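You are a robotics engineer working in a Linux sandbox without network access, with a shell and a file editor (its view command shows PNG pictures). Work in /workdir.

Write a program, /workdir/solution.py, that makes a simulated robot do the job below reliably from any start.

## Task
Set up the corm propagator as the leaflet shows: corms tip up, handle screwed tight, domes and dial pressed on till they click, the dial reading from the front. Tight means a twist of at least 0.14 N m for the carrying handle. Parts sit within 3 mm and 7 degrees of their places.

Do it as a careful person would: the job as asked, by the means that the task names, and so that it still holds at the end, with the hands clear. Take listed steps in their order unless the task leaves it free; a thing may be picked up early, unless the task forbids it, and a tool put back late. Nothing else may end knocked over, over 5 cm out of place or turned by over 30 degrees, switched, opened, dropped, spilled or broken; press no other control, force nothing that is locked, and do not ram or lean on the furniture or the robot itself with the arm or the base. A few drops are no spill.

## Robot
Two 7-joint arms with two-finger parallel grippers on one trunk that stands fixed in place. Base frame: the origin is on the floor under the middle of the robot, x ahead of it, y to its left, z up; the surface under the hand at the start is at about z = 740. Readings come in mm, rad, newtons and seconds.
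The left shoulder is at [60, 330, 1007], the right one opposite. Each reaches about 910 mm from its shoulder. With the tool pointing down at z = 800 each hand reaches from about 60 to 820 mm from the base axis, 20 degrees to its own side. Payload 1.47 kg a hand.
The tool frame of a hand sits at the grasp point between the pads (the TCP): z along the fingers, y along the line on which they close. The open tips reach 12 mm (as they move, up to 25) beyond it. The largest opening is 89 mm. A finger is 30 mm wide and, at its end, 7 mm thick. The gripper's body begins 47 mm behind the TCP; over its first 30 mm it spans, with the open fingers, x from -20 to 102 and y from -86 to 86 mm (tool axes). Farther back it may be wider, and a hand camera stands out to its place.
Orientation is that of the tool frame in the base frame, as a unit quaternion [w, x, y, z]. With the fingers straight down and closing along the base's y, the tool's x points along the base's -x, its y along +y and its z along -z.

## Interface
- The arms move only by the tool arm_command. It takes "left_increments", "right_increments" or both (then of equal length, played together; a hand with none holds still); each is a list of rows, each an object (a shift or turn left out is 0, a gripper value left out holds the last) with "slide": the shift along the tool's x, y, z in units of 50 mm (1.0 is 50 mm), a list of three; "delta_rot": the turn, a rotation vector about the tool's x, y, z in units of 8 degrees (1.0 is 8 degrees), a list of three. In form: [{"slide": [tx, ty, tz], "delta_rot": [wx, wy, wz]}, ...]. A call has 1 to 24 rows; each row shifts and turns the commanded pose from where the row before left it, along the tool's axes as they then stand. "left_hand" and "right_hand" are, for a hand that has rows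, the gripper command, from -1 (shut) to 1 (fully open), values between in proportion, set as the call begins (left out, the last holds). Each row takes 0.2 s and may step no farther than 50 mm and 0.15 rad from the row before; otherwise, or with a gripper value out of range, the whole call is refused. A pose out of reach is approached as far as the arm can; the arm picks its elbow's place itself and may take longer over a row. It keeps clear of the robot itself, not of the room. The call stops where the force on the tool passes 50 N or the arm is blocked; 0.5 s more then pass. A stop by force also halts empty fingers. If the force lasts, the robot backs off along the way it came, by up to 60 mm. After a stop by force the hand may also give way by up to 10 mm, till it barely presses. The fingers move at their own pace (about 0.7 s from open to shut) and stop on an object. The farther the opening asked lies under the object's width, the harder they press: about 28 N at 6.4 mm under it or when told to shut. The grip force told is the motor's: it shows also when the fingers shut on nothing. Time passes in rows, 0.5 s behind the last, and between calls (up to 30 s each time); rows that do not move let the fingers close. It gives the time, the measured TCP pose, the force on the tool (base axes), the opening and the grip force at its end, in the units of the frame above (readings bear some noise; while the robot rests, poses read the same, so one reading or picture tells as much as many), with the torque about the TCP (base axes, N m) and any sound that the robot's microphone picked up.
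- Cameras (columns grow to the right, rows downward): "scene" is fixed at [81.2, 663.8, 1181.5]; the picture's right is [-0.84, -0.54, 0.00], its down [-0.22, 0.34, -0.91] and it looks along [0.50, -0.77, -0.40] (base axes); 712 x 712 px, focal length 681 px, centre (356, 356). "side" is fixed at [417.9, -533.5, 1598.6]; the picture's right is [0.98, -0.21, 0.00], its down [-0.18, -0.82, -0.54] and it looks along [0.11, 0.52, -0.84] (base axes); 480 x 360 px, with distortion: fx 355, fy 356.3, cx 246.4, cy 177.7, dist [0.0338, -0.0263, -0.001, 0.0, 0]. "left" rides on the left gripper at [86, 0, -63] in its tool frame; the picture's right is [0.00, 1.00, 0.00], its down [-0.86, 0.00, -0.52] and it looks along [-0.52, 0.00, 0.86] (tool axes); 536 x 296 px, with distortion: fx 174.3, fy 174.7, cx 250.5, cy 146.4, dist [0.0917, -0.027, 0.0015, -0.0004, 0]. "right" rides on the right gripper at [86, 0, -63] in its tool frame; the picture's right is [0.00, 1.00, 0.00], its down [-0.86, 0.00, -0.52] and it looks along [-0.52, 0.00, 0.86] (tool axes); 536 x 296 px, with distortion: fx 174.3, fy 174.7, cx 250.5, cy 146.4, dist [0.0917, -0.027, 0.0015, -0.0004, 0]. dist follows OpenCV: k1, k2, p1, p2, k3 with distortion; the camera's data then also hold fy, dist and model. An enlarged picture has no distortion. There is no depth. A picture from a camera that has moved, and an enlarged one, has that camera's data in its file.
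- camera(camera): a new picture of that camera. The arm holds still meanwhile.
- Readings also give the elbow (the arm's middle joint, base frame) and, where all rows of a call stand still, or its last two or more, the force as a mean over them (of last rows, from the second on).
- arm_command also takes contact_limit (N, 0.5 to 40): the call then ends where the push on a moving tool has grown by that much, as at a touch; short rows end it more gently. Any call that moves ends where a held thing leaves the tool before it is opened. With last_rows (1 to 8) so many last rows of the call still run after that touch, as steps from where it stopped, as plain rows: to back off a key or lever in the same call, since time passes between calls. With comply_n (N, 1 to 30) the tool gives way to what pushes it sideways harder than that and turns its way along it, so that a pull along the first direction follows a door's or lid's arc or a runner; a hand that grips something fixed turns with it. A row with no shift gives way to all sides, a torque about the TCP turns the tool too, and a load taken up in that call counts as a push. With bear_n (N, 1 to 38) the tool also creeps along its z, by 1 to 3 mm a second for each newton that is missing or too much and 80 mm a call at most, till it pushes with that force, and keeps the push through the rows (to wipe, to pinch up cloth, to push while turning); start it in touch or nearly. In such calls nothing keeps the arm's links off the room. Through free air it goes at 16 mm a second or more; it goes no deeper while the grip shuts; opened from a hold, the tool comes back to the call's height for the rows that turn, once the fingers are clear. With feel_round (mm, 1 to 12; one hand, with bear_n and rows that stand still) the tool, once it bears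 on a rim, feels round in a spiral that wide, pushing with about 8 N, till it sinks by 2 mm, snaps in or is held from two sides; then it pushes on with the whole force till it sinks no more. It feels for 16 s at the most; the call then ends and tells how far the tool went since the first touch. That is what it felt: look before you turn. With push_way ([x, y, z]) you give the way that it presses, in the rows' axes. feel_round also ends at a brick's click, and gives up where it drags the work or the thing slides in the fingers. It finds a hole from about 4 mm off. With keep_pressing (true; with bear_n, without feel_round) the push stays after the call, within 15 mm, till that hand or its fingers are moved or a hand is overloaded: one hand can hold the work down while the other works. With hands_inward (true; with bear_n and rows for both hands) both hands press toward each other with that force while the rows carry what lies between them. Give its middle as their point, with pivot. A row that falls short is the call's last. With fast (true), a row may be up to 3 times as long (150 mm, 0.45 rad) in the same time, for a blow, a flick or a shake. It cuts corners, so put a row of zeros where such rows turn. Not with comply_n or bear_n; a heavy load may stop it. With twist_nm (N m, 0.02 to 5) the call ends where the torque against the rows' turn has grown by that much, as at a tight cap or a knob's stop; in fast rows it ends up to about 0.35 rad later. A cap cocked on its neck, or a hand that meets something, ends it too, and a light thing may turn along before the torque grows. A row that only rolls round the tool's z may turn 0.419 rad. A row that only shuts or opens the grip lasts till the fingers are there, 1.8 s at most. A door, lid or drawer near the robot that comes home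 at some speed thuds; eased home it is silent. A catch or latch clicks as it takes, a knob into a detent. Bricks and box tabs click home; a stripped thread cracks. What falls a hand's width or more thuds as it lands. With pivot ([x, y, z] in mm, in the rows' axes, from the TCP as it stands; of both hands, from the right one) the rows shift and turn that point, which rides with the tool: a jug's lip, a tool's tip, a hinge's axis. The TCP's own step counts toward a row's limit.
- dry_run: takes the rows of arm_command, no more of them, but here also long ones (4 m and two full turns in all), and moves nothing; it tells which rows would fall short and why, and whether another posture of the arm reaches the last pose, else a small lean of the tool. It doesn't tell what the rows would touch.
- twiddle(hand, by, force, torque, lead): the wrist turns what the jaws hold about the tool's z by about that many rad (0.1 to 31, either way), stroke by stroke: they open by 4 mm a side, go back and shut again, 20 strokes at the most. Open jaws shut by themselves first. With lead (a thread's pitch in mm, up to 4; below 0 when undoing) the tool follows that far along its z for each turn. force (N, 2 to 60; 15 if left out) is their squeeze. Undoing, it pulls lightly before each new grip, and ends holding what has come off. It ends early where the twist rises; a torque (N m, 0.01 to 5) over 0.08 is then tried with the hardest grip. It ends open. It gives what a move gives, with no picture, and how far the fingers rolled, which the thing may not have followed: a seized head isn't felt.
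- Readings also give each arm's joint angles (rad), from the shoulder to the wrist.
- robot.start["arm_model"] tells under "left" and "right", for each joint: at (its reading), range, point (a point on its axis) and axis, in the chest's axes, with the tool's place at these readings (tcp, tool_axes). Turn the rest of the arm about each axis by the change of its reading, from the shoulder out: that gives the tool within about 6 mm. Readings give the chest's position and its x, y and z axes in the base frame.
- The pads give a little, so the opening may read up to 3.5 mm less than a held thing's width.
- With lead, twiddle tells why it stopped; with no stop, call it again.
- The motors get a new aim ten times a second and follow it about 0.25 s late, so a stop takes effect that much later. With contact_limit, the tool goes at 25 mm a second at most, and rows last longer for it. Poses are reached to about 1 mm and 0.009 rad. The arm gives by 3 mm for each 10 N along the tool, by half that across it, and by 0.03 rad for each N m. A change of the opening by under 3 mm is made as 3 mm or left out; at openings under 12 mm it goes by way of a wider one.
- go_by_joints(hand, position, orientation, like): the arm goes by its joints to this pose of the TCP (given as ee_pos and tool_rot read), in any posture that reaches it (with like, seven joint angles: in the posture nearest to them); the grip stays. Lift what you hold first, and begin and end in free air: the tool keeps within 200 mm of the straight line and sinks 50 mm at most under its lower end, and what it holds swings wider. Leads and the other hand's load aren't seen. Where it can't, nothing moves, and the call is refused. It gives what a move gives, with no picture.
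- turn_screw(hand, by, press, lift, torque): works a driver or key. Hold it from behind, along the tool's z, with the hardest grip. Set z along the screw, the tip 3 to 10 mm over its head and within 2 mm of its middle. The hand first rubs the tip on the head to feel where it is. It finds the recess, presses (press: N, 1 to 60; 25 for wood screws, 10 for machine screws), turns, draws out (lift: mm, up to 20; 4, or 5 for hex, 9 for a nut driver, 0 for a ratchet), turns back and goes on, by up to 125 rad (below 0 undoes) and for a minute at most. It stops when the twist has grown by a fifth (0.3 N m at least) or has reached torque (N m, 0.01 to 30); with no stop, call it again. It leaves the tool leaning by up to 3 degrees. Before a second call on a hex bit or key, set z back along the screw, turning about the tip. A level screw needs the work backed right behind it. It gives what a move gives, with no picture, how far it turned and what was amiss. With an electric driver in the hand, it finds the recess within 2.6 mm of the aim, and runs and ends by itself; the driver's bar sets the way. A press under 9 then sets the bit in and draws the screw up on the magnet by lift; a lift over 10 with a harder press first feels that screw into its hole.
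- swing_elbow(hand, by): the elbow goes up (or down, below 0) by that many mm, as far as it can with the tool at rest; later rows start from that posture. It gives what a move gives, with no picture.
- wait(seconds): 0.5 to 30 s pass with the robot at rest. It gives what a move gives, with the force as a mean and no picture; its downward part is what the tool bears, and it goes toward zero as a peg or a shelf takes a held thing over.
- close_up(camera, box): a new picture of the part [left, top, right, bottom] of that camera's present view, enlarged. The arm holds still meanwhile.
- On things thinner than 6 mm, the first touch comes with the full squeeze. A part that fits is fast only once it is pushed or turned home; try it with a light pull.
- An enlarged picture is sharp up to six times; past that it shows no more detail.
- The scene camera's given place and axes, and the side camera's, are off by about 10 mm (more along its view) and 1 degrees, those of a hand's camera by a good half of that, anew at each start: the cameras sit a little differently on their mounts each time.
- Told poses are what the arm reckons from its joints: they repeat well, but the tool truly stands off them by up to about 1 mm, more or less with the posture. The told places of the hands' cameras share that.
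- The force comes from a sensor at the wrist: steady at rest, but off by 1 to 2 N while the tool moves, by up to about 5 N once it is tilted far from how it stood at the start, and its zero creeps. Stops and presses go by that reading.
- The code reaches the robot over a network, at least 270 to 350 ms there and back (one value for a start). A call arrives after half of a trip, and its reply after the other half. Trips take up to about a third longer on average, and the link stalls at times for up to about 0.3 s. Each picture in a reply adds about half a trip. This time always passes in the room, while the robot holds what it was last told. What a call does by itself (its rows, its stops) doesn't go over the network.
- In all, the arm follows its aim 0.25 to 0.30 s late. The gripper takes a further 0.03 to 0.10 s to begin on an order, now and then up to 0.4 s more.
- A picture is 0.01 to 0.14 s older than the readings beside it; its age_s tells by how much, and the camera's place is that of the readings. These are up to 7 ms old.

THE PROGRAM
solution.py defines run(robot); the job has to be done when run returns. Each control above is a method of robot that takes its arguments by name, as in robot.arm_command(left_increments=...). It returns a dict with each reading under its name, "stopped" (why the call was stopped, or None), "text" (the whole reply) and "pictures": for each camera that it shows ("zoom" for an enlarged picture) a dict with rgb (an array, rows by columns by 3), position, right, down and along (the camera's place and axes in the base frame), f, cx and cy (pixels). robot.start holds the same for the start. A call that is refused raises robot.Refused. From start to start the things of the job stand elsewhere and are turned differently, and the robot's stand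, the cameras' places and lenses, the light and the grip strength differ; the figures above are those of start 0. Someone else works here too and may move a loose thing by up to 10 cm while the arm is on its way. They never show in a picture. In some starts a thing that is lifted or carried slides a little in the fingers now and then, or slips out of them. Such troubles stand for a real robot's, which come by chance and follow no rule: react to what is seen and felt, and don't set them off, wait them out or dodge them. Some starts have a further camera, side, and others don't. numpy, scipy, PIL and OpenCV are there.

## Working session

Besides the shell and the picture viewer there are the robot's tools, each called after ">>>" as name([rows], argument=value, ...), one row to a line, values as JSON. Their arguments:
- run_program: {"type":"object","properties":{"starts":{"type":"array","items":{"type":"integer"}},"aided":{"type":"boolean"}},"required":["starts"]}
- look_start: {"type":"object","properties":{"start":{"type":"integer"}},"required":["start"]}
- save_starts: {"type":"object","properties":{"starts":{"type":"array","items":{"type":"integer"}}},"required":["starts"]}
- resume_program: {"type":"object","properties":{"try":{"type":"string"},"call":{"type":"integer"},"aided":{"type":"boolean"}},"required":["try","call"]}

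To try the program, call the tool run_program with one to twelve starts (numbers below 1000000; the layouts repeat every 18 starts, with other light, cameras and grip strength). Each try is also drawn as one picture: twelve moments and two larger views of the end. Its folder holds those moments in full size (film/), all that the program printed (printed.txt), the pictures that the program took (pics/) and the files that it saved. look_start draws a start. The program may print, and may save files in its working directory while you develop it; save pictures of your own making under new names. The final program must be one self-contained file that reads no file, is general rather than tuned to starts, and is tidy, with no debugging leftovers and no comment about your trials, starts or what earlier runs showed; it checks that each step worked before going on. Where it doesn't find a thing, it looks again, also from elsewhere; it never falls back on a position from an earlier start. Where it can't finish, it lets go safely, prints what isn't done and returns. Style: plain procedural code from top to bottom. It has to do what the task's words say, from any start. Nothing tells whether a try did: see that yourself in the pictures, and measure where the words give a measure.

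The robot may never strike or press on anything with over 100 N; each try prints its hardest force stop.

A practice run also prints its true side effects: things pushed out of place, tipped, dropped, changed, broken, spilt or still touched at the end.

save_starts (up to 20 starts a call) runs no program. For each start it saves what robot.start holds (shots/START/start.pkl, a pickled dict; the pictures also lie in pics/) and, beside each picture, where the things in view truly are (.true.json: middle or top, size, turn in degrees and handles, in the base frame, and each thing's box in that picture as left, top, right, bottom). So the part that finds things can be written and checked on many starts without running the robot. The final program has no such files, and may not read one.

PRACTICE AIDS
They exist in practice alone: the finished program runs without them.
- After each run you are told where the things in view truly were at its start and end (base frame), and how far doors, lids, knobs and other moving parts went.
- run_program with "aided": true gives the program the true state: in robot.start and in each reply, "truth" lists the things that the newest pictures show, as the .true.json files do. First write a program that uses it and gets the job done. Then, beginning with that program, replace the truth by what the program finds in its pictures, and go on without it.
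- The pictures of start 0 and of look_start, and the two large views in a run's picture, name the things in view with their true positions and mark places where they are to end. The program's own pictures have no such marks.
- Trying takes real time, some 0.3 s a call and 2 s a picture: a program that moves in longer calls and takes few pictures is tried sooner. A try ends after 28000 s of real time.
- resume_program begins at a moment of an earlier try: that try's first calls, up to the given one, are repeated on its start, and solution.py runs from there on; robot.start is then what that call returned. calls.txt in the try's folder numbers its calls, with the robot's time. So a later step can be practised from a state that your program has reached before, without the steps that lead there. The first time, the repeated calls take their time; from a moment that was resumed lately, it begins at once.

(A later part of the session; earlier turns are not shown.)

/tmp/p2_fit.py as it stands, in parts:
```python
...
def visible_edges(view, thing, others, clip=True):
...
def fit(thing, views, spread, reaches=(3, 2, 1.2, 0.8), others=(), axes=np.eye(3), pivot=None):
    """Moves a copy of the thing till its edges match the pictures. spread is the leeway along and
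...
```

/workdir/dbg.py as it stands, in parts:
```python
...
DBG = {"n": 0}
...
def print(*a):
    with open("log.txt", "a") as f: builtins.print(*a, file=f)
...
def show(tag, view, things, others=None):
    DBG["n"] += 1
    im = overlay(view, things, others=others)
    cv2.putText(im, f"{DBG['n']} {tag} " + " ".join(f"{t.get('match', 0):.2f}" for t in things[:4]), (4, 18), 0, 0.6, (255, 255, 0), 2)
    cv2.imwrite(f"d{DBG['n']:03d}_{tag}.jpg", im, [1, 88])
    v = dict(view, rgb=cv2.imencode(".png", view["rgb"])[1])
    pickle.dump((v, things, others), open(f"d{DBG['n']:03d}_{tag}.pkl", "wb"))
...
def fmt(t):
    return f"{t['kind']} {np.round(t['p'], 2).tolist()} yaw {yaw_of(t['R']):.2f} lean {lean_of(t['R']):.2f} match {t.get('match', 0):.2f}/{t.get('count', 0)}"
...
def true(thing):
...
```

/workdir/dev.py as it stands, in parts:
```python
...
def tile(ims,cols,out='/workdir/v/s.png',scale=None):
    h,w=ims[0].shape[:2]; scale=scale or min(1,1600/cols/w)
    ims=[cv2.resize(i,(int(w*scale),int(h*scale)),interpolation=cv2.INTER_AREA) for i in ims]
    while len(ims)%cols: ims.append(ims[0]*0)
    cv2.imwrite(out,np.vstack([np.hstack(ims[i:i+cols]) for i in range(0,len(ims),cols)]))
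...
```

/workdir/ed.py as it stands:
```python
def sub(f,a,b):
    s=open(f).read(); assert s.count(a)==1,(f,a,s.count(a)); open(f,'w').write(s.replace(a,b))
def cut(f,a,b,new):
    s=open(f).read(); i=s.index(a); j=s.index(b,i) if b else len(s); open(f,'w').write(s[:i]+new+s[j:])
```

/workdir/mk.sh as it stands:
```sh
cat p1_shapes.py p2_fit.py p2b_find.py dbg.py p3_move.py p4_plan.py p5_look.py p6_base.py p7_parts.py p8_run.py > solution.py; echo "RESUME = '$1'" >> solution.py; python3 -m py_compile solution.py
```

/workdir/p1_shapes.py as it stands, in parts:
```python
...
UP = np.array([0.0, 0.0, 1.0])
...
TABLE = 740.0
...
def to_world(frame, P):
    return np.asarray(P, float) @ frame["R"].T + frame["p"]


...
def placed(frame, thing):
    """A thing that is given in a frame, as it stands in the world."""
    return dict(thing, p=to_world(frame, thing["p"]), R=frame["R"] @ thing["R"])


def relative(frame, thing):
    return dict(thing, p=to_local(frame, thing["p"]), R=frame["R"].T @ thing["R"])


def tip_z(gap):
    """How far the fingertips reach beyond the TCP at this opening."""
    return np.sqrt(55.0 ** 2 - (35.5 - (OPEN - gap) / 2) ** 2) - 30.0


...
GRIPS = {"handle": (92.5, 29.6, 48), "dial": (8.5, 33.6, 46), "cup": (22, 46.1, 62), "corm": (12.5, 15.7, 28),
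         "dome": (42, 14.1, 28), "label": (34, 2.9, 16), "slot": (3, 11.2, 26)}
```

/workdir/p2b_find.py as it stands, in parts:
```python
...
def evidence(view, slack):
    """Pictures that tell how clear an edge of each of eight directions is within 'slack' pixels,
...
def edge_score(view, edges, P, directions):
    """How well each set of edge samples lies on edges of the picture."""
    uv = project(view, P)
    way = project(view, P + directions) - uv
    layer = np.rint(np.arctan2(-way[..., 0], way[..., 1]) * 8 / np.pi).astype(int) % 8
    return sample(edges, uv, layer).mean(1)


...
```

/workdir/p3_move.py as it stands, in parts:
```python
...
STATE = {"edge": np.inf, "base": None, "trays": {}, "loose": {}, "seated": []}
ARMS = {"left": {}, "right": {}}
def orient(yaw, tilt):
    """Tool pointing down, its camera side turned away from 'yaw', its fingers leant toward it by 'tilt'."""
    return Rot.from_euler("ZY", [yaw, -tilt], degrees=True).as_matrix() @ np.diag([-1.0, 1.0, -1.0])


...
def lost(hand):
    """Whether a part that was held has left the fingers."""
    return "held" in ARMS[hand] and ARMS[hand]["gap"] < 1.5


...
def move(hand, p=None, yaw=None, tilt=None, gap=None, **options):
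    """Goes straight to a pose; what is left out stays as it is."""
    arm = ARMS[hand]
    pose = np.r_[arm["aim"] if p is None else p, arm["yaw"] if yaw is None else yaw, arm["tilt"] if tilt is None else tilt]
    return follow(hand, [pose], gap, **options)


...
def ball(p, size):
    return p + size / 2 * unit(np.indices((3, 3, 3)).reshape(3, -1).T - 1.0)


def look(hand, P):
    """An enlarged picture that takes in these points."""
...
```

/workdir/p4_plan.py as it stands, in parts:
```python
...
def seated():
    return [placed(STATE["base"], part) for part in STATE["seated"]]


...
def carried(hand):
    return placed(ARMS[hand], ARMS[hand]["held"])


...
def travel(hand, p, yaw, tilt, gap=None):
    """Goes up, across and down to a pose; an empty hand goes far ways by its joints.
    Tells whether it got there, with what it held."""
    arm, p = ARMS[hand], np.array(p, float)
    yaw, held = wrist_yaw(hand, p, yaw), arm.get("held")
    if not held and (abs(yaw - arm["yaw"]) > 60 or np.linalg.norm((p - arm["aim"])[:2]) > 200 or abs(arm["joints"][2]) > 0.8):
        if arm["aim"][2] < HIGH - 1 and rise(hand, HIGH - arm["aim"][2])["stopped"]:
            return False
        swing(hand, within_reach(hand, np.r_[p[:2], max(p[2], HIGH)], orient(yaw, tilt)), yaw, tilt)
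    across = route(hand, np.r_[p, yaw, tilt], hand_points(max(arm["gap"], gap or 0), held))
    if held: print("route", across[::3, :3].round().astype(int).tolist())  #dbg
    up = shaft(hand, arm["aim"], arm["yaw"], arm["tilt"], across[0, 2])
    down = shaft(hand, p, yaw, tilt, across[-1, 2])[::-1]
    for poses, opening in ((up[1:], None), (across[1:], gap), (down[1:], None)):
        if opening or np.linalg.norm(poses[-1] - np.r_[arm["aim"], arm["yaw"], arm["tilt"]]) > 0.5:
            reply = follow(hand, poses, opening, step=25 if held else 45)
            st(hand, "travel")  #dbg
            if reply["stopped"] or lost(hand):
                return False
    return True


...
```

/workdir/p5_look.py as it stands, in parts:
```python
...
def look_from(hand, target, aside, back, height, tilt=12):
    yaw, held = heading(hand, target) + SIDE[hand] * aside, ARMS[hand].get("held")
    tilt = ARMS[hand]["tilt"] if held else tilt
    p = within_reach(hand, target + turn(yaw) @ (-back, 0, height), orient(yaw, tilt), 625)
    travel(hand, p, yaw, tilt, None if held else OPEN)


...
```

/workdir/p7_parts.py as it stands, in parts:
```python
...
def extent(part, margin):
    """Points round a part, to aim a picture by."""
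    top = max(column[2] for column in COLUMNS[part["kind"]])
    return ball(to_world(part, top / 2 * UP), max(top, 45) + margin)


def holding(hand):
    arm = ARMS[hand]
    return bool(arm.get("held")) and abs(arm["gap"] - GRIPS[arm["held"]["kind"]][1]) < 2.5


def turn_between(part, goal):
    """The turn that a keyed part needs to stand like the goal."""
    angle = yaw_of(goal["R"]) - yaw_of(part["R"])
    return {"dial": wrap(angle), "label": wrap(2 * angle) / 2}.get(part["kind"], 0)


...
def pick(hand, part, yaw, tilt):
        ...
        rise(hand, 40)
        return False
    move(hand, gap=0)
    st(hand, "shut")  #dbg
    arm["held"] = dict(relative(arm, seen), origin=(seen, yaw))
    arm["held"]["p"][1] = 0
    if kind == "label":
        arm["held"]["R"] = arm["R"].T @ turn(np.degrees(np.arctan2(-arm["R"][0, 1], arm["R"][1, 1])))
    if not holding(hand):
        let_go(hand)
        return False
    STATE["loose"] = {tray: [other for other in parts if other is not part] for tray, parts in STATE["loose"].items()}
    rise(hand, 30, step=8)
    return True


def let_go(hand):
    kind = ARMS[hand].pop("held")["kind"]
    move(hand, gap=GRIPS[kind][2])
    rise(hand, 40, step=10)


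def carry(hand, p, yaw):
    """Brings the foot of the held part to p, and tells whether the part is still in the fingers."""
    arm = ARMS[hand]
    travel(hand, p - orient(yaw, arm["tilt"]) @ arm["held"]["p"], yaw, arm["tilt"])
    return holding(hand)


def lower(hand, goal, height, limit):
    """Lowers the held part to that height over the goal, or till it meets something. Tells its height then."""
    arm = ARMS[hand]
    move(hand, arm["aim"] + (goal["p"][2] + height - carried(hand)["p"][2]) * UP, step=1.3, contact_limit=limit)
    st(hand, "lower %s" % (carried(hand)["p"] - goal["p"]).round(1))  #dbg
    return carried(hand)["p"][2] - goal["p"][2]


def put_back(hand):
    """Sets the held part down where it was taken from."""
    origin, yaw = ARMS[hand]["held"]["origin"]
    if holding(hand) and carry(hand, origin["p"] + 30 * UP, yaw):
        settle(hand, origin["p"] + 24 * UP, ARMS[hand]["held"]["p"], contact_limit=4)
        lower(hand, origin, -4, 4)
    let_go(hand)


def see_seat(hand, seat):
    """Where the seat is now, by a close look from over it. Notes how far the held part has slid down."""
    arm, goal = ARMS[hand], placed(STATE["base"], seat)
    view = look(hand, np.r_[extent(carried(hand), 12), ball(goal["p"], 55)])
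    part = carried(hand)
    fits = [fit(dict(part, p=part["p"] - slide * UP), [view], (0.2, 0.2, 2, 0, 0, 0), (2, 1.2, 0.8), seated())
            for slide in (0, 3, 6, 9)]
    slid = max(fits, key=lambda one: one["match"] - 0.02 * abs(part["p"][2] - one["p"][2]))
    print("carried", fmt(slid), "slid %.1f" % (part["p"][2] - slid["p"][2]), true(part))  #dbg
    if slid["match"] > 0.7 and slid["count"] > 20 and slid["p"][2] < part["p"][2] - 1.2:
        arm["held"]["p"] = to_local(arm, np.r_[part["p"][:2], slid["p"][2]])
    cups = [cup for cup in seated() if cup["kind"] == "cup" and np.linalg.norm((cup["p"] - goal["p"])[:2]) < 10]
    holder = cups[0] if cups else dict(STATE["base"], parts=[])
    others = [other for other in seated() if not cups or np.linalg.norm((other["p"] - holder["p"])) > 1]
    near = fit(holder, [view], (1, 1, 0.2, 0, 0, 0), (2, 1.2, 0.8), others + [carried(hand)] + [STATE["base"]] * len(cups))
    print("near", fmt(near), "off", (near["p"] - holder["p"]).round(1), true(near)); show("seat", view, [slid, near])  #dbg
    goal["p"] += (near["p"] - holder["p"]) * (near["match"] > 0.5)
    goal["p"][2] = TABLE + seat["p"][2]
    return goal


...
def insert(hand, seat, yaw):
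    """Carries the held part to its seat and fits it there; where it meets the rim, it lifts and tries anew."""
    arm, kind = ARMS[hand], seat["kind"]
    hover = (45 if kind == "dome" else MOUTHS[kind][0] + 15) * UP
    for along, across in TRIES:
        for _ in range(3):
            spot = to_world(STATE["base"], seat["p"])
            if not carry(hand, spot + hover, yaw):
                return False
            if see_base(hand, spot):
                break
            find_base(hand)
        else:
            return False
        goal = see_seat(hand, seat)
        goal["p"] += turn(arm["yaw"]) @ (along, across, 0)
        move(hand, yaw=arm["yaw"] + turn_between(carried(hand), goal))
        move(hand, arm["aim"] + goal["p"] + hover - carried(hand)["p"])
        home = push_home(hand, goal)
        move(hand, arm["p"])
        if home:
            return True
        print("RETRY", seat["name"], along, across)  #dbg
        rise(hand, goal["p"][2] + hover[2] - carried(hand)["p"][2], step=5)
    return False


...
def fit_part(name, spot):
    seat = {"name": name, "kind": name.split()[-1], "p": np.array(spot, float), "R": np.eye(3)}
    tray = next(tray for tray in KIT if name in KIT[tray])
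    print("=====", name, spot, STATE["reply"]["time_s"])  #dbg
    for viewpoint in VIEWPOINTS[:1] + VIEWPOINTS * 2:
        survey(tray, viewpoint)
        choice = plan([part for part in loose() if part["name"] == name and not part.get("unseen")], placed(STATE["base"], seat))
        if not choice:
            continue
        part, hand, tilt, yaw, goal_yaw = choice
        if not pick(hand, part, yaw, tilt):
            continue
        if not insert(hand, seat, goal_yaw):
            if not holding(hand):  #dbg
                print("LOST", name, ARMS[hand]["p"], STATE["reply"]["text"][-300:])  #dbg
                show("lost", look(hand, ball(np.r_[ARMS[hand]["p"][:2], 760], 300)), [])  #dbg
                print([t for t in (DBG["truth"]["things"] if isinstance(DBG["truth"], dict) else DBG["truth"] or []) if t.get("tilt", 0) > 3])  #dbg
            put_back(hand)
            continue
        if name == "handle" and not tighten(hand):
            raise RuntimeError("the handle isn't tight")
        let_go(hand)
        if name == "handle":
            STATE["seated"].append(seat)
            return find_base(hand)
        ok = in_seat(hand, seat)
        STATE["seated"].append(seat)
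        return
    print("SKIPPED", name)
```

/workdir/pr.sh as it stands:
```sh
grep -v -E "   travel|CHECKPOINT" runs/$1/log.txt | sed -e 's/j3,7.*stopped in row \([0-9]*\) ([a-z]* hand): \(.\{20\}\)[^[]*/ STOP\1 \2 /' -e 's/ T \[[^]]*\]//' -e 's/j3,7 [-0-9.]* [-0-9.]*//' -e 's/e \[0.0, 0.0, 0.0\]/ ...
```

View /workdir/v/s.png

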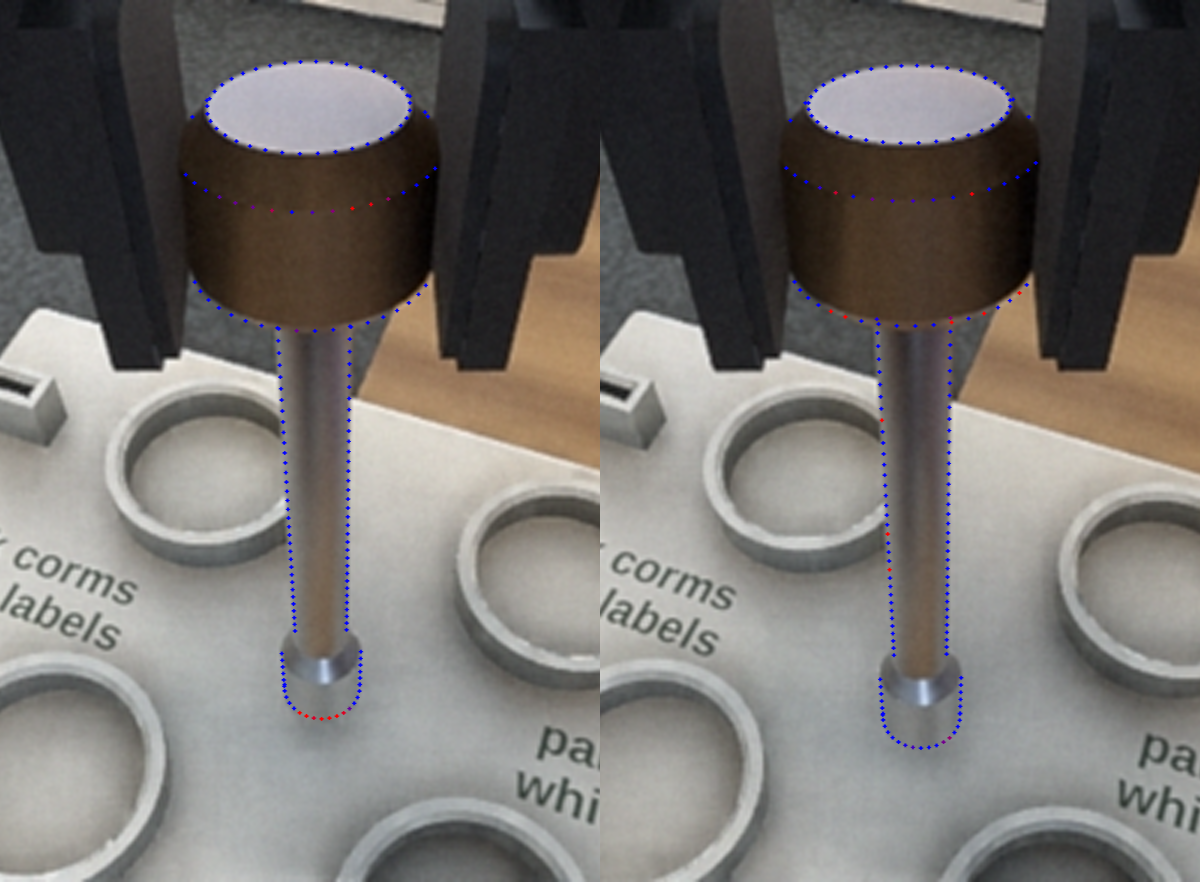

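```bash
cd /workdir && python3 - <<'E'
from ed import *
cut('p7_parts.py','def holding','def turn_between','''def holding(hand):
    return "held" in ARMS[hand] and not lost(hand)


''')
sub('p7_parts.py','''    if not holding(hand):
        let_go(hand)
        return False
    STATE["loose"]''','''    if abs(arm["gap"] - GRIPS[kind][1]) > min(2.5, GRIPS[kind][1] / 2):
        let_go(hand)
        return False
    STATE["loose"]''')
cut('p7_parts.py','def carry','def lower','''def carry(hand, p, yaw):
    """Brings the held part upright with its foot to p, and tells whether it got there."""
    held = ARMS[hand]["held"]
    tilt = np.degrees(np.arctan2(-held["R"][0, 2], -held["R"][2, 2]))
    return holding(hand) and travel(hand, p - orient(yaw, tilt) @ held["p"], yaw, tilt)


''')
cut('p7_parts.py','def see_seat','    cups = ','''def see_held(hand, view):
    """Notes where the held part is, if the picture shows that it has slid or turned between the pads."""
    arm, part = ARMS[hand], carried(hand)
    pads = to_world(arm, (tip_z(arm["gap"]) - 8) * UP)

    def merit(one):
        return one["match"] - 0.008 * np.linalg.norm(one["p"] - part["p"])

    def best(guesses, spread):
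        return max((fit(guess, [view], spread, (3, 2, 1.2, 0.8), seated(), arm["R"], pads) for guess in guesses), key=merit)

    found = best([dict(part, p=part["p"] + slide * arm["R"][:, 2]) for slide in (0, -3, 3, -6, 6, 9)], (0.5, 0.5, 3, 1, 1, 0))
    if found["match"] < 0.8:
        E, edges, guesses = visible_edges(view, part, []), evidence(view, view["f"] / 130)[0], []
        shifts = 1.5 * (np.indices((17, 1, 13)).reshape(3, -1).T - (8, 0, 4)) @ arm["R"].T + pads
        for lean in range(-21, 22, 3):
            R = Rot.from_rotvec(lean * arm["R"][:, 1], degrees=True).as_matrix()
            score = edge_score(view, edges, shifts[:, None] + (E[:, :3] - pads) @ R.T, E[:, 3:6] @ R.T)
            guesses.append(dict(part, p=shifts[score.argmax()] + R @ (part["p"] - pads), R=R @ part["R"]))
        turned = best(guesses, (2, 0.5, 2, 1, 3, 0))
        print("   wide", fmt(turned), ((turned["p"] - part["p"]) @ arm["R"]).round(1), "narrow %.2f" % found["match"])  #dbg
        found = turned if merit(turned) > merit(found) + 0.04 else found
    slid = found["match"] > 0.7 and found["count"] > 20 and np.linalg.norm(found["p"] - part["p"]) > 1.8
    print("carried", fmt(found), "SLID" * int(slid), ((found["p"] - part["p"]) @ arm["R"]).round(1), true(part)); DBG["held"] = found  #dbg
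    if slid:
        arm["held"] = relative(arm, found)
    return slid


def see_seat(hand, seat):
    """Where the seat is now, by a close look from over it."""
    goal = placed(STATE["base"], seat)
    view = look(hand, np.r_[extent(carried(hand), 12), ball(goal["p"], 55)])
    see_held(hand, view)
''')
sub('p7_parts.py','show("seat", view, [slid, near])','show("seat", view, [DBG["held"], near])')
sub('p7_parts.py','''        move(hand, yaw=arm["yaw"] + turn_between(carried(hand), goal))
        move(hand, arm["aim"] + goal["p"] + hover - carried(hand)["p"])
''','''        carry(hand, goal["p"] + hover, arm["yaw"] + turn_between(carried(hand), goal))
''')
cut('p7_parts.py','''            if not holding(hand):  #dbg''','''            put_back(hand)''','''            if not holding(hand):  #dbg
                dev_lost(hand, part)  #dbg
''')
open('dbg.py','a').write('''def things_true():
    T = DBG.get("truth") or []
    return T["things"] if isinstance(T, dict) else T
def dev_lost(hand, part, end=True):
    arm = ARMS[hand]; where = carried(hand)["p"]
    print("LOST", part["name"], "from", part["p"].round(), "at", where.round(), STATE["reply"]["time_s"])
    let_go(hand)
    for k, (aside, back, height) in enumerate(((20, 70, 260), (80, 70, 260))):
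        t = np.r_[where[:2], TABLE]
        look_from(hand, t, aside, back, height, 5)
        v = look(hand, ball(t, 330)); v["truth"] = things_true(); v["world"] = {k: STATE[k] for k in ("base", "trays", "loose", "seated", "edge")}; v["where"] = where
        show("lost", v, [part][:0])
    print("   TRUE", [(t["name"], t["centre"], t.get("yaw"), t.get("tilt")) for t in things_true() if t["name"].split()[-1] == part["kind"]])
    if end: raise SystemExit
''')
E
cat p7_parts.py | sed -n '/def insert/,/def in_seat/p'
```

```text
def insert(hand, seat, yaw):
    """Carries the held part to its seat and fits it there; where it meets the rim, it lifts and tries anew."""
    arm, kind = ARMS[hand], seat["kind"]
    hover = (45 if kind == "dome" else MOUTHS[kind][0] + 15) * UP
    for along, across in TRIES:
        for _ in range(3):
            spot = to_world(STATE["base"], seat["p"])
            if not carry(hand, spot + hover, yaw):
                return False
            if see_base(hand, spot):
                break
            find_base(hand)
        else:
            return False
        goal = see_seat(hand, seat)
        goal["p"] += turn(arm["yaw"]) @ (along, across, 0)
        carry(hand, goal["p"] + hover, arm["yaw"] + turn_between(carried(hand), goal))
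        home = push_home(hand, goal)
        move(hand, arm["p"])
        if home:
            return True
        print("RETRY", seat["name"], along, across)  #dbg
        rise(hand, goal["p"][2] + hover[2] - carried(hand)["p"][2], step=5)
    return False


def in_seat(hand, seat):
```

```bash
cd /workdir && python3 - <<'E'
from ed import *
sub('p4_plan.py','''    if not held and (abs(yaw''','''    if np.linalg.norm(np.r_[p - arm["aim"], yaw - arm["yaw"], tilt - arm["tilt"]]) < 8:
        return not move(hand, p, yaw, tilt, gap)["stopped"] and not lost(hand)
    if not held and (abs(yaw''')
E
sh mk.sh
```

```text
(no output)
```

>>> run_program(starts=[24,26,27,33,37,38], aided=true)

```text
start 24: the program ran to its end; ended at 328 s after 114 calls; force stops 0; side effects: none; picture: runs/029_start24/film.png
truly, at the start (base frame, mm): propagator base middle [586.0, -14.0, 756.0], turned -75.0 degrees; green cup middle [577.0, 315.0, 762.0], turned -90.0 degrees; dark corm middle [485.0, 348.0, 761.0], turned -90.0 degrees; black corm label middle [460.0, -235.0, 769.0], turned -90.0 degrees; green cup middle [577.0, 225.0, 762.0], turned -90.0 degrees; pale corm middle [485.0, 296.0, 761.0], turned -90.0 degrees; white corm label middle [503.0, -235.0, 769.0], turned -90.0 degrees; green cup middle [660.0, 315.0, 762.0], turned -90.0 degrees; dark corm middle [485.0, 192.0, 761.0], turned -90.0 degrees; black corm label middle [460.0, -300.0, 769.0], turned -90.0 degrees; green cup middle [647.0, 190.0, 762.0], turned -112.0 degrees; pale corm middle [485.0, 244.0, 761.0], turned -90.0 degrees; white corm label middle [503.0, -300.0, 769.0], turned -90.0 degrees; clear dome middle [577.0, -265.0, 770.0], turned -90.0 degrees; clear dome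 middle [577.0, -355.0, 770.0], turned -90.0 degrees; clear dome middle [667.0, -245.0, 770.0], turned -131.0 degrees
truly, at the end (base frame, mm): propagator base middle [536.0, -3.0, 756.0], turned -91.0 degrees; green cup middle [577.0, 315.0, 762.0], turned -90.0 degrees; dark corm middle [485.0, 348.0, 761.0], turned -90.0 degrees; black corm label middle [460.0, -235.0, 769.0], turned -90.0 degrees; green cup middle [577.0, 225.0, 762.0], turned -90.0 degrees; pale corm middle [485.0, 296.0, 761.0], turned -90.0 degrees; white corm label middle [503.0, -235.0, 769.0], turned -90.0 degrees; green cup middle [660.0, 315.0, 762.0], turned -90.0 degrees; dark corm middle [485.0, 192.0, 761.0], turned -90.0 degrees; black corm label middle [460.0, -300.0, 769.0], turned -90.0 degrees; green cup middle [647.0, 190.0, 762.0], turned -112.0 degrees; pale corm middle [485.0, 244.0, 761.0], turned -90.0 degrees; white corm label middle [503.0, -300.0, 769.0], turned -90.0 degrees; clear dome middle [577.0, -265.0, 770.0], turned -90.0 degrees; clear dome middle [577.0, -355.0, 770.0], turned -90.0 degrees; clear dome middle [667.0, -245.0, 770.0], turned -131.0 degrees

start 26: the program ran to its end; ended at 1268 s after 589 calls; force stops 0; side effects: none; picture: runs/029_start26/film.png
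truly, at the start (base frame, mm): propagator base middle [575.0, 95.0, 756.0], turned -87.0 degrees; green cup middle [577.0, 415.0, 762.0], turned -90.0 degrees; dark corm middle [485.0, 448.0, 761.0], turned -90.0 degrees; black corm label middle [460.0, -135.0, 769.0], turned -90.0 degrees; green cup middle [579.0, 269.0, 762.0], turned 146.0 degrees; pale corm middle [485.0, 396.0, 761.0], turned -90.0 degrees; white corm label middle [503.0, -135.0, 769.0], turned -90.0 degrees; green cup middle [660.0, 415.0, 762.0], turned -90.0 degrees; dark corm middle [485.0, 292.0, 761.0], turned -90.0 degrees; black corm label middle [460.0, -200.0, 769.0], turned -90.0 degrees; green cup middle [669.0, 313.0, 762.0], turned 178.0 degrees; pale corm middle [485.0, 344.0, 761.0], turned -90.0 degrees; white corm label middle [503.0, -200.0, 769.0], turned -90.0 degrees; clear dome middle [577.0, -165.0, 770.0], turned -90.0 degrees; clear dome middle [577.0, -255.0, 770.0], turned -90.0 degrees; clear dome middle [660.0, -165.0, 770.0], turned -90.0 degrees
truly, at the end (base frame, mm): propagator base middle [539.0, 46.0, 756.0], turned -92.0 degrees; green cup middle [594.0, 0.0, 774.0], turned -2.0 degrees; dark corm middle [515.0, 93.0, 798.0], turned -62.0 degrees; black corm label middle [600.0, 143.0, 781.0], turned 88.0 degrees; green cup middle [510.0, 3.0, 774.0], turned 174.0 degrees; pale corm middle [510.0, 3.0, 798.0], turned -112.0 degrees; white corm label middle [591.0, -56.0, 781.0], turned -92.0 degrees; green cup middle [514.0, 92.0, 774.0], turned -42.0 degrees; dark corm middle [596.0, 89.0, 798.0], turned 67.0 degrees; black corm label middle [516.0, 147.0, 781.0], turned -92.0 degrees; green cup middle [597.0, 90.0, 774.0], turned 15.0 degrees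; pale corm middle [594.0, 1.0, 798.0], turned -13.0 degrees; white corm label middle [509.0, -52.0, 781.0], turned 88.0 degrees; clear dome middle [514.0, 92.0, 812.0], turned -92.0 degrees; clear dome middle [510.0, 3.0, 812.0], turned -63.0 degrees; clear dome middle [597.0, 90.0, 812.0], turned -72.0 degrees

start 27: the program ran to its end; ended at 1298 s after 618 calls; force stops 0; side effects: none; picture: runs/029_start27/film.png
truly, at the start (base frame, mm): propagator base middle [607.0, 27.0, 756.0], turned -76.0 degrees; green cup middle [558.0, 356.0, 762.0], turned -89.0 degrees; dark corm middle [466.0, 388.0, 761.0], turned -89.0 degrees; black corm label middle [460.0, -185.0, 769.0], turned -90.0 degrees; green cup middle [579.0, 234.0, 762.0], turned 3.0 degrees; pale corm middle [467.0, 336.0, 761.0], turned -89.0 degrees; white corm label middle [503.0, -185.0, 769.0], turned -90.0 degrees; green cup middle [641.0, 357.0, 762.0], turned -89.0 degrees; dark corm middle [468.0, 232.0, 761.0], turned -89.0 degrees; black corm label middle [460.0, -250.0, 769.0], turned -90.0 degrees; green cup middle [658.0, 237.0, 762.0], turned -40.0 degrees; pale corm middle [467.0, 284.0, 761.0], turned -89.0 degrees; white corm label middle [503.0, -250.0, 769.0], turned -90.0 degrees; clear dome middle [577.0, -215.0, 770.0], turned -90.0 degrees; clear dome middle [577.0, -305.0, 770.0], turned -90.0 degrees; clear dome middle [660.0, -215.0, 770.0], turned -90.0 degrees
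truly, at the end (base frame, mm): propagator base middle [537.0, -2.0, 756.0], turned -92.0 degrees; green cup middle [593.0, -48.0, 774.0], turned -2.0 degrees; dark corm middle [596.0, 41.0, 798.0], turned 39.0 degrees; black corm label middle [513.0, 99.0, 781.0], turned -92.0 degrees; green cup middle [512.0, 45.0, 774.0], turned 61.0 degrees; pale corm middle [509.0, -46.0, 798.0], turned -100.0 degrees; white corm label middle [507.0, -100.0, 781.0], turned -92.0 degrees; green cup middle [597.0, 41.0, 774.0], turned 108.0 degrees; dark corm middle [512.0, 46.0, 798.0], turned -35.0 degrees; black corm label middle [598.0, 96.0, 781.0], turned -92.0 degrees; green cup middle [509.0, -45.0, 774.0], turned -8.0 degrees; pale corm middle [593.0, -49.0, 798.0], turned 0.0 degrees; white corm label middle [589.0, -104.0, 781.0], turned 88.0 degrees; clear dome middle [512.0, 45.0, 812.0], turned -83.0 degrees; clear dome middle [509.0, -45.0, 812.0], turned -51.0 degrees; clear dome middle [597.0, 41.0, 812.0], turned -62.0 degrees

start 33: the program ran to its end; ended at 159 s after 81 calls; force stops 0; side effects: none; picture: runs/029_start33/film.png
truly, at the start (base frame, mm): propagator base middle [646.0, -35.0, 756.0], turned -93.0 degrees; green cup middle [626.0, 310.0, 762.0], turned -85.0 degrees; dark corm middle [531.0, 335.0, 761.0], turned -85.0 degrees; black corm label middle [510.0, -235.0, 769.0], turned -90.0 degrees; green cup middle [633.0, 220.0, 762.0], turned -85.0 degrees; pale corm middle [536.0, 283.0, 761.0], turned -85.0 degrees; white corm label middle [553.0, -235.0, 769.0], turned -90.0 degrees; green cup middle [708.0, 317.0, 762.0], turned -85.0 degrees; dark corm middle [545.0, 179.0, 761.0], turned -85.0 degrees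; black corm label middle [510.0, -300.0, 769.0], turned -90.0 degrees; green cup middle [720.0, 186.0, 762.0], turned 118.0 degrees; pale corm middle [540.0, 231.0, 761.0], turned -85.0 degrees; white corm label middle [553.0, -300.0, 769.0], turned -90.0 degrees; clear dome middle [627.0, -265.0, 770.0], turned -90.0 degrees; clear dome middle [627.0, -355.0, 770.0], turned -90.0 degrees; clear dome middle [710.0, -265.0, 770.0], turned -90.0 degrees
truly, at the end (base frame, mm): propagator base middle [561.0, 7.0, 756.0], turned -88.0 degrees; green cup middle [626.0, 310.0, 762.0], turned -85.0 degrees; dark corm middle [531.0, 335.0, 761.0], turned -85.0 degrees; black corm label middle [510.0, -235.0, 769.0], turned -90.0 degrees; green cup middle [633.0, 220.0, 762.0], turned -85.0 degrees; pale corm middle [536.0, 283.0, 761.0], turned -85.0 degrees; white corm label middle [553.0, -235.0, 769.0], turned -90.0 degrees; green cup middle [708.0, 317.0, 762.0], turned -85.0 degrees; dark corm middle [545.0, 179.0, 761.0], turned -85.0 degrees; black corm label middle [510.0, -300.0, 769.0], turned -90.0 degrees; green cup middle [720.0, 186.0, 762.0], turned 118.0 degrees; pale corm middle [540.0, 231.0, 761.0], turned -85.0 degrees; white corm label middle [553.0, -300.0, 769.0], turned -90.0 degrees; clear dome middle [627.0, -265.0, 770.0], turned -90.0 degrees; clear dome middle [627.0, -355.0, 770.0], turned -90.0 degrees; clear dome middle [710.0, -265.0, 770.0], turned -90.0 degrees

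start 37: the program ran to its end; ended at 1289 s after 584 calls; force stops 0; side effects: none; picture: runs/029_start37/film.png
truly, at the start (base frame, mm): propagator base middle [544.0, 86.0, 756.0], turned 82.0 degrees; green cup middle [527.0, 415.0, 762.0], turned -90.0 degrees; dark corm middle [435.0, 448.0, 761.0], turned -90.0 degrees; black corm label middle [410.0, -135.0, 769.0], turned -90.0 degrees; green cup middle [527.0, 325.0, 762.0], turned -90.0 degrees; pale corm middle [435.0, 396.0, 761.0], turned -90.0 degrees; white corm label middle [453.0, -135.0, 769.0], turned -90.0 degrees; green cup middle [610.0, 415.0, 762.0], turned -90.0 degrees; dark corm middle [435.0, 292.0, 761.0], turned -90.0 degrees; black corm label middle [410.0, -200.0, 769.0], turned -90.0 degrees; green cup middle [620.0, 346.0, 762.0], turned 5.0 degrees; pale corm middle [435.0, 344.0, 761.0], turned -90.0 degrees; white corm label middle [453.0, -200.0, 769.0], turned -90.0 degrees; clear dome middle [523.0, -181.0, 770.0], turned -69.0 degrees; clear dome middle [527.0, -255.0, 770.0], turned -90.0 degrees; clear dome middle [605.0, -156.0, 770.0], turned -15.0 degrees
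truly, at the end (base frame, mm): propagator base middle [522.0, 47.0, 756.0], turned -91.0 degrees; green cup middle [578.0, 1.0, 774.0], turned -1.0 degrees; dark corm middle [497.0, 93.0, 798.0], turned -61.0 degrees; black corm label middle [581.0, 146.0, 781.0], turned 89.0 degrees; green cup middle [580.0, 91.0, 774.0], turned 108.0 degrees; pale corm middle [494.0, 4.0, 798.0], turned -111.0 degrees; white corm label middle [577.0, -55.0, 781.0], turned -91.0 degrees; green cup middle [494.0, 3.0, 774.0], turned 9.0 degrees; dark corm middle [580.0, 91.0, 798.0], turned -52.0 degrees; black corm label middle [498.0, 148.0, 781.0], turned -91.0 degrees; green cup middle [496.0, 93.0, 774.0], turned -25.0 degrees; pale corm middle [578.0, 1.0, 798.0], turned 5.0 degrees; white corm label middle [493.0, -52.0, 781.0], turned -91.0 degrees; clear dome middle [496.0, 93.0, 812.0], turned -71.0 degrees; clear dome middle [494.0, 3.0, 812.0], turned -70.0 degrees; clear dome middle [580.0, 91.0, 812.0], turned 2.0 degrees

start 38: the program ran to its end; ended at 1241 s after 582 calls; force stops 0; side effects: none; picture: runs/029_start38/film.png
truly, at the start (base frame, mm): propagator base middle [602.0, 18.0, 756.0], turned -92.0 degrees; green cup middle [561.0, 369.0, 762.0], turned -93.0 degrees; dark corm middle [471.0, 407.0, 761.0], turned -93.0 degrees; black corm label middle [460.0, -185.0, 769.0], turned -90.0 degrees; green cup middle [574.0, 245.0, 762.0], turned 79.0 degrees; pale corm middle [468.0, 355.0, 761.0], turned -93.0 degrees; white corm label middle [503.0, -185.0, 769.0], turned -90.0 degrees; green cup middle [644.0, 365.0, 762.0], turned -93.0 degrees; dark corm middle [463.0, 251.0, 761.0], turned -93.0 degrees; black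 corm label middle [460.0, -250.0, 769.0], turned -90.0 degrees; green cup middle [648.0, 224.0, 762.0], turned 101.0 degrees; pale corm middle [466.0, 303.0, 761.0], turned -93.0 degrees; white corm label middle [503.0, -250.0, 769.0], turned -90.0 degrees; clear dome middle [577.0, -215.0, 770.0], turned -90.0 degrees; clear dome middle [577.0, -305.0, 770.0], turned -90.0 degrees; clear dome middle [660.0, -215.0, 770.0], turned -90.0 degrees
truly, at the end (base frame, mm): propagator base middle [539.0, 1.0, 756.0], turned -90.0 degrees; green cup middle [597.0, -44.0, 774.0], turned -2.0 degrees; dark corm middle [595.0, 46.0, 798.0], turned 57.0 degrees; black corm label middle [595.0, 101.0, 781.0], turned 91.0 degrees; green cup middle [513.0, -44.0, 774.0], turned 110.0 degrees; pale corm middle [596.0, -44.0, 798.0], turned -22.0 degrees; white corm label middle [512.0, -100.0, 781.0], turned -89.0 degrees; green cup middle [596.0, 47.0, 774.0], turned 107.0 degrees; dark corm middle [512.0, 45.0, 798.0], turned -34.0 degrees; black corm label middle [512.0, 101.0, 781.0], turned -90.0 degrees; green cup middle [512.0, 46.0, 774.0], turned 171.0 degrees; pale corm middle [512.0, -44.0, 798.0], turned -102.0 degrees; white corm label middle [597.0, -99.0, 781.0], turned 90.0 degrees; clear dome middle [512.0, 46.0, 812.0], turned -80.0 degrees; clear dome middle [513.0, -44.0, 812.0], turned -59.0 degrees; clear dome middle [596.0, 47.0, 812.0], turned -60.0 degrees
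```

```bash
cd /workdir; for s in 24 33; do sh pr.sh 029_start$s | tail -14 | cut -c1-260; grep -B3 "^LOST" runs/029_start$s/log.txt | cut -c1-260; echo; done; grep -H -E "SLID|RETRY|wide" runs/029_*/log.txt | cut -c1-220
```

```text
   twiddle 223.6 [551.5, -4.4, 875.2]  yaw -255.9 F [0.0, -0.2, 0.2] gap 44.4 0.1   ['fingers rolled: 12.008', 'strokes: 5']
   twiddle 269.4 [551.2, -3.5, 873.9]  yaw -164.6 F [0.3, 0.0, 0.2] gap 44.4 0.0  the twist at the wrist rose to the torque asked for ['fingers rolled: 7.54', 'strokes: 5', 'stoppe
   swing [-0.2  0.2 -0.1] 279.3 [492.4, -16.9, 999.5]  yaw 13.7 F [-0.2, -0.3, 0.2] gap 48.4 0.0   []
refind base [550.36, -3.96, 740.12] yaw -91.13 lean 0.00 match 0.95/805
base from [535.4  -3.7 -91.1] to [ 5.391e+02 -4.000e-01 -9.000e+01] 2
===== dial [  0. -90.  16.] 280.8
   swing [ 0.7  1.1 -0.1] 284.0 [459.5, -275.8, 994.9]  yaw -17.7 F [-0.1, -0.2, 0.4] gap 88.4 0.0   []
plan dial 19.0 (array([ 510., -368.,  744.]), ('right', 0, (-31.153999931557877), (-31.128721676845345)))
hover dial 0.90 dial [509.02, -367.87, 743.98] yaw -91.15 lean 0.00 match 0.97/134 moved [-0.8  0.5 -0. ] 
   shut 303.9 [509.2, -368.0, 776.1] e [0.2, -0.1, -0.8] yaw -30.0 F [0.0, 0.1, 0.2] gap 33.6 28.2   []
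route [[509, -368, 830], [501, -310, 838], [494, -252, 838], [486, -195, 838], [478, -137, 816], [471, -79, 816], [463, -22, 811]]
LOST dial from [ 510. -368.  744.] at [461.  -2. 780.] 313.8
   swing [0.2 0.3 0. ] 326.1 [408.5, 44.2, 1000.0]  yaw -40.8 F [0.0, -0.2, 0.2] gap 88.8 0.1   []
   TRUE []
   travel 308.1 [508.9, -367.7, 829.8] e [-0.1, 0.2, -0.6] yaw -30.0 F [-0.1, 0.0, 0.0] T [0.01, -0.01, -0.03] gap 33.6 27.4 j3,7 -0.579 -2.815  []
   travel 313.1 [461.5, -2.0, 812.4] e [0.9, 0.3, 1.2] yaw -31.1 F [0.1, -0.2, 0.3] T [0.04, 0.02, -0.03] gap 32.8 0.1 j3,7 -0.251 -2.023  []
   travel 313.8 [461.6, -2.1, 812.4] e [0.0, 0.0, 0.0] yaw -31.3 F [0.2, 0.0, 0.4] T [0.0, 0.02, -0.03] gap 0.0 21.4 j3,7 -0.253 -2.023 stopped in row 1 (right hand): the held thing left the tool; the commanded pose is now the []
LOST dial from [ 510. -368.  744.] at [461.  -2. 780.] 313.8

see base [660.56, -35.73, 739.22] yaw -93.14 lean 0.00 match 0.99/262 moved [-0.3 -0.4 -0.1]
   slot shut 101.7 [613.4, -133.3, 783.6] e [0.3, -0.0, -0.3] yaw -93.1 F [-0.1, 0.0, -0.1] gap 10.8 27.8   []
   dragged 104.6 [533.5, -105.1, 783.6] e [0.5, -0.5, -0.3] yaw -89.6 F [1.1, -1.2, -0.4] gap 11.2 28.3   []
   swing [-0.1 -0.   0.1] 113.7 [516.3, -17.4, 1000.1]  yaw 12.3 F [0.6, 0.4, -0.9] gap 25.9 0.1   []
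refind base [576.71, -5.15, 740.11] yaw -90.63 lean 0.00 match 0.98/640
base from [561.7  -5.  -90.6] to [560.   -4.6 -90. ] 2
===== handle [ 0.  0. 16.] 115.2
   swing [-0.3 -0.5  0.6] 117.7 [506.9, -277.1, 995.6]  yaw -18.2 F [0.1, 0.4, -0.3] gap 88.9 0.1   []
plan handle 26.9 (array([ 505., -385.,  744.]), ('right', 0, (320.0), (10.157139725521446)))
hover handle 0.76 handle [505.21, -384.86, 744.01] yaw 90.00 lean 0.00 match 0.89/200 moved [0.3 0.1 0. ] 
   shut 137.6 [505.2, -384.7, 860.6] e [-0.0, 0.2, -0.6] yaw -40.0 F [-0.2, 0.5, -0.3] gap 29.7 28.2   []
route [[505, -385, 900], [545, -341, 923], [583, -297, 923], [592, -247, 913], [601, -198, 901], [611, -148, 901], [612, -97, 901], [591, -42, 900]]
LOST handle from [ 505. -385.  744.] at [594. -53. 784.] 146.9
   TRUE []
route [[505, -385, 900], [545, -341, 923], [583, -297, 923], [592, -247, 913], [601, -198, 901], [611, -148, 901], [612, -97, 901], [591, -42, 900]]
   travel 141.9 [505.3, -384.9, 899.6] e [0.1, -0.0, -0.1] yaw -40.0 F [0.0, 0.3, -0.9] T [-0.03, 0.0, 0.0] gap 29.0 27.8 j3,7 -0.435 -2.578  []
   travel 146.9 [594.1, -52.2, 900.7] e [0.0, 0.0, 0.0] yaw 4.6 F [-0.1, 0.5, -0.7] T [-0.04, 0.01, 0.02] gap 0.0 18.5 j3,7 -0.113 -2.777 stopped in row 22 (right hand): the held thing left the tool; the commanded pose is now th []
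LOST handle from [ 505. -385.  744.] at [594. -53. 784.] 146.9

runs/029_start26/log.txt:   wide corm [595.29, 0.78, 800.98] yaw 167.75 lean 2.38 match 0.78/48 [-0.5  0.1  1.3] narrow 0.74
runs/029_start26/log.txt:   wide dome [599.01, 90.19, 831.17] yaw 107.93 lean 0.46 match 0.79/166 [0.1 0.2 0.1] narrow 0.79
runs/029_start26/log.txt:   wide dome [595.1, -0.97, 830.17] yaw 97.64 lean 0.68 match 0.79/158 [-0.1  0.2 -0.2] narrow 0.79
runs/029_start26/log.txt:   wide dome [513.77, 91.93, 832.67] yaw 87.92 lean 1.04 match 0.80/157 [ 0.1  0.1 -1.5] narrow 0.79
runs/029_start27/log.txt:carried cup [510.95, -47.12, 782.72] yaw 117.80 lean 3.73 match 0.95/164 SLID [-1.2 -2.2 -2.4] TRUE-EST [1.6, 0.5, 2.7] yaw -9.0 tilt 4
runs/029_start27/log.txt:   wide corm [592.64, -45.99, 805.93] yaw 179.08 lean 18.76 match 0.83/42 [-2.4  0.1 -2.3] narrow 0.79
runs/029_start27/log.txt:carried corm [593.42, -48.21, 805.51] yaw 178.05 lean 0.48 match 0.79/41 SLID [-0.   0.  -1.8] TRUE-EST [0.4, 0.1, 2.3] yaw 1.0 tilt 0
runs/029_start27/log.txt:   wide dome [597.38, 42.46, 832.05] yaw 118.18 lean 1.50 match 0.81/159 [-0.9  0.1 -1.3] narrow 0.77
runs/029_start27/log.txt:RETRY dome 0 0
runs/029_start27/log.txt:carried dome [591.93, -50.06, 828.49] yaw 107.96 lean 0.82 match 0.86/164 SLID [ 0.1 -0.2  2.7] TRUE-EST [4.8, 90.6, -45.2] yaw -62.0 tilt 0
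runs/029_start37/log.txt:   wide corm [577.52, 1.01, 805.05] yaw 168.80 lean 1.37 match 0.75/43 [-0.7  0.1 -0.2] narrow 0.77
runs/029_start37/log.txt:   wide dome [579.7, 90.38, 829.93] yaw 108.36 lean 0.68 match 0.76/157 [0.5 0.2 0.3] narrow 0.76
runs/029_start37/log.txt:   wide dome [497.57, 93.62, 829.53] yaw 88.39 lean 0.08 match 0.77/158 [-0.8 -0.1  0.3] narrow 0.78
runs/029_start37/log.txt:   wide dome [493.22, 3.3, 828.45] yaw 118.07 lean 0.07 match 0.74/159 [-0.5  0.1  0.2] narrow 0.75
runs/029_start38/log.txt:   wide dome [595.84, -43.58, 831.39] yaw 110.15 lean 0.75 match 0.79/160 [ 0.9 -0.  -1.5] narrow 0.78
```

```bash
cd /workdir && python3 - <<'E'
from dev import *
ims=[cv2.imread(f) for s in (24,33) for f in sorted(glob.glob(f'runs/029_start{s}/d*_lost.jpg'))]
tile(ims,2)
E
```

```text
(no output)
```

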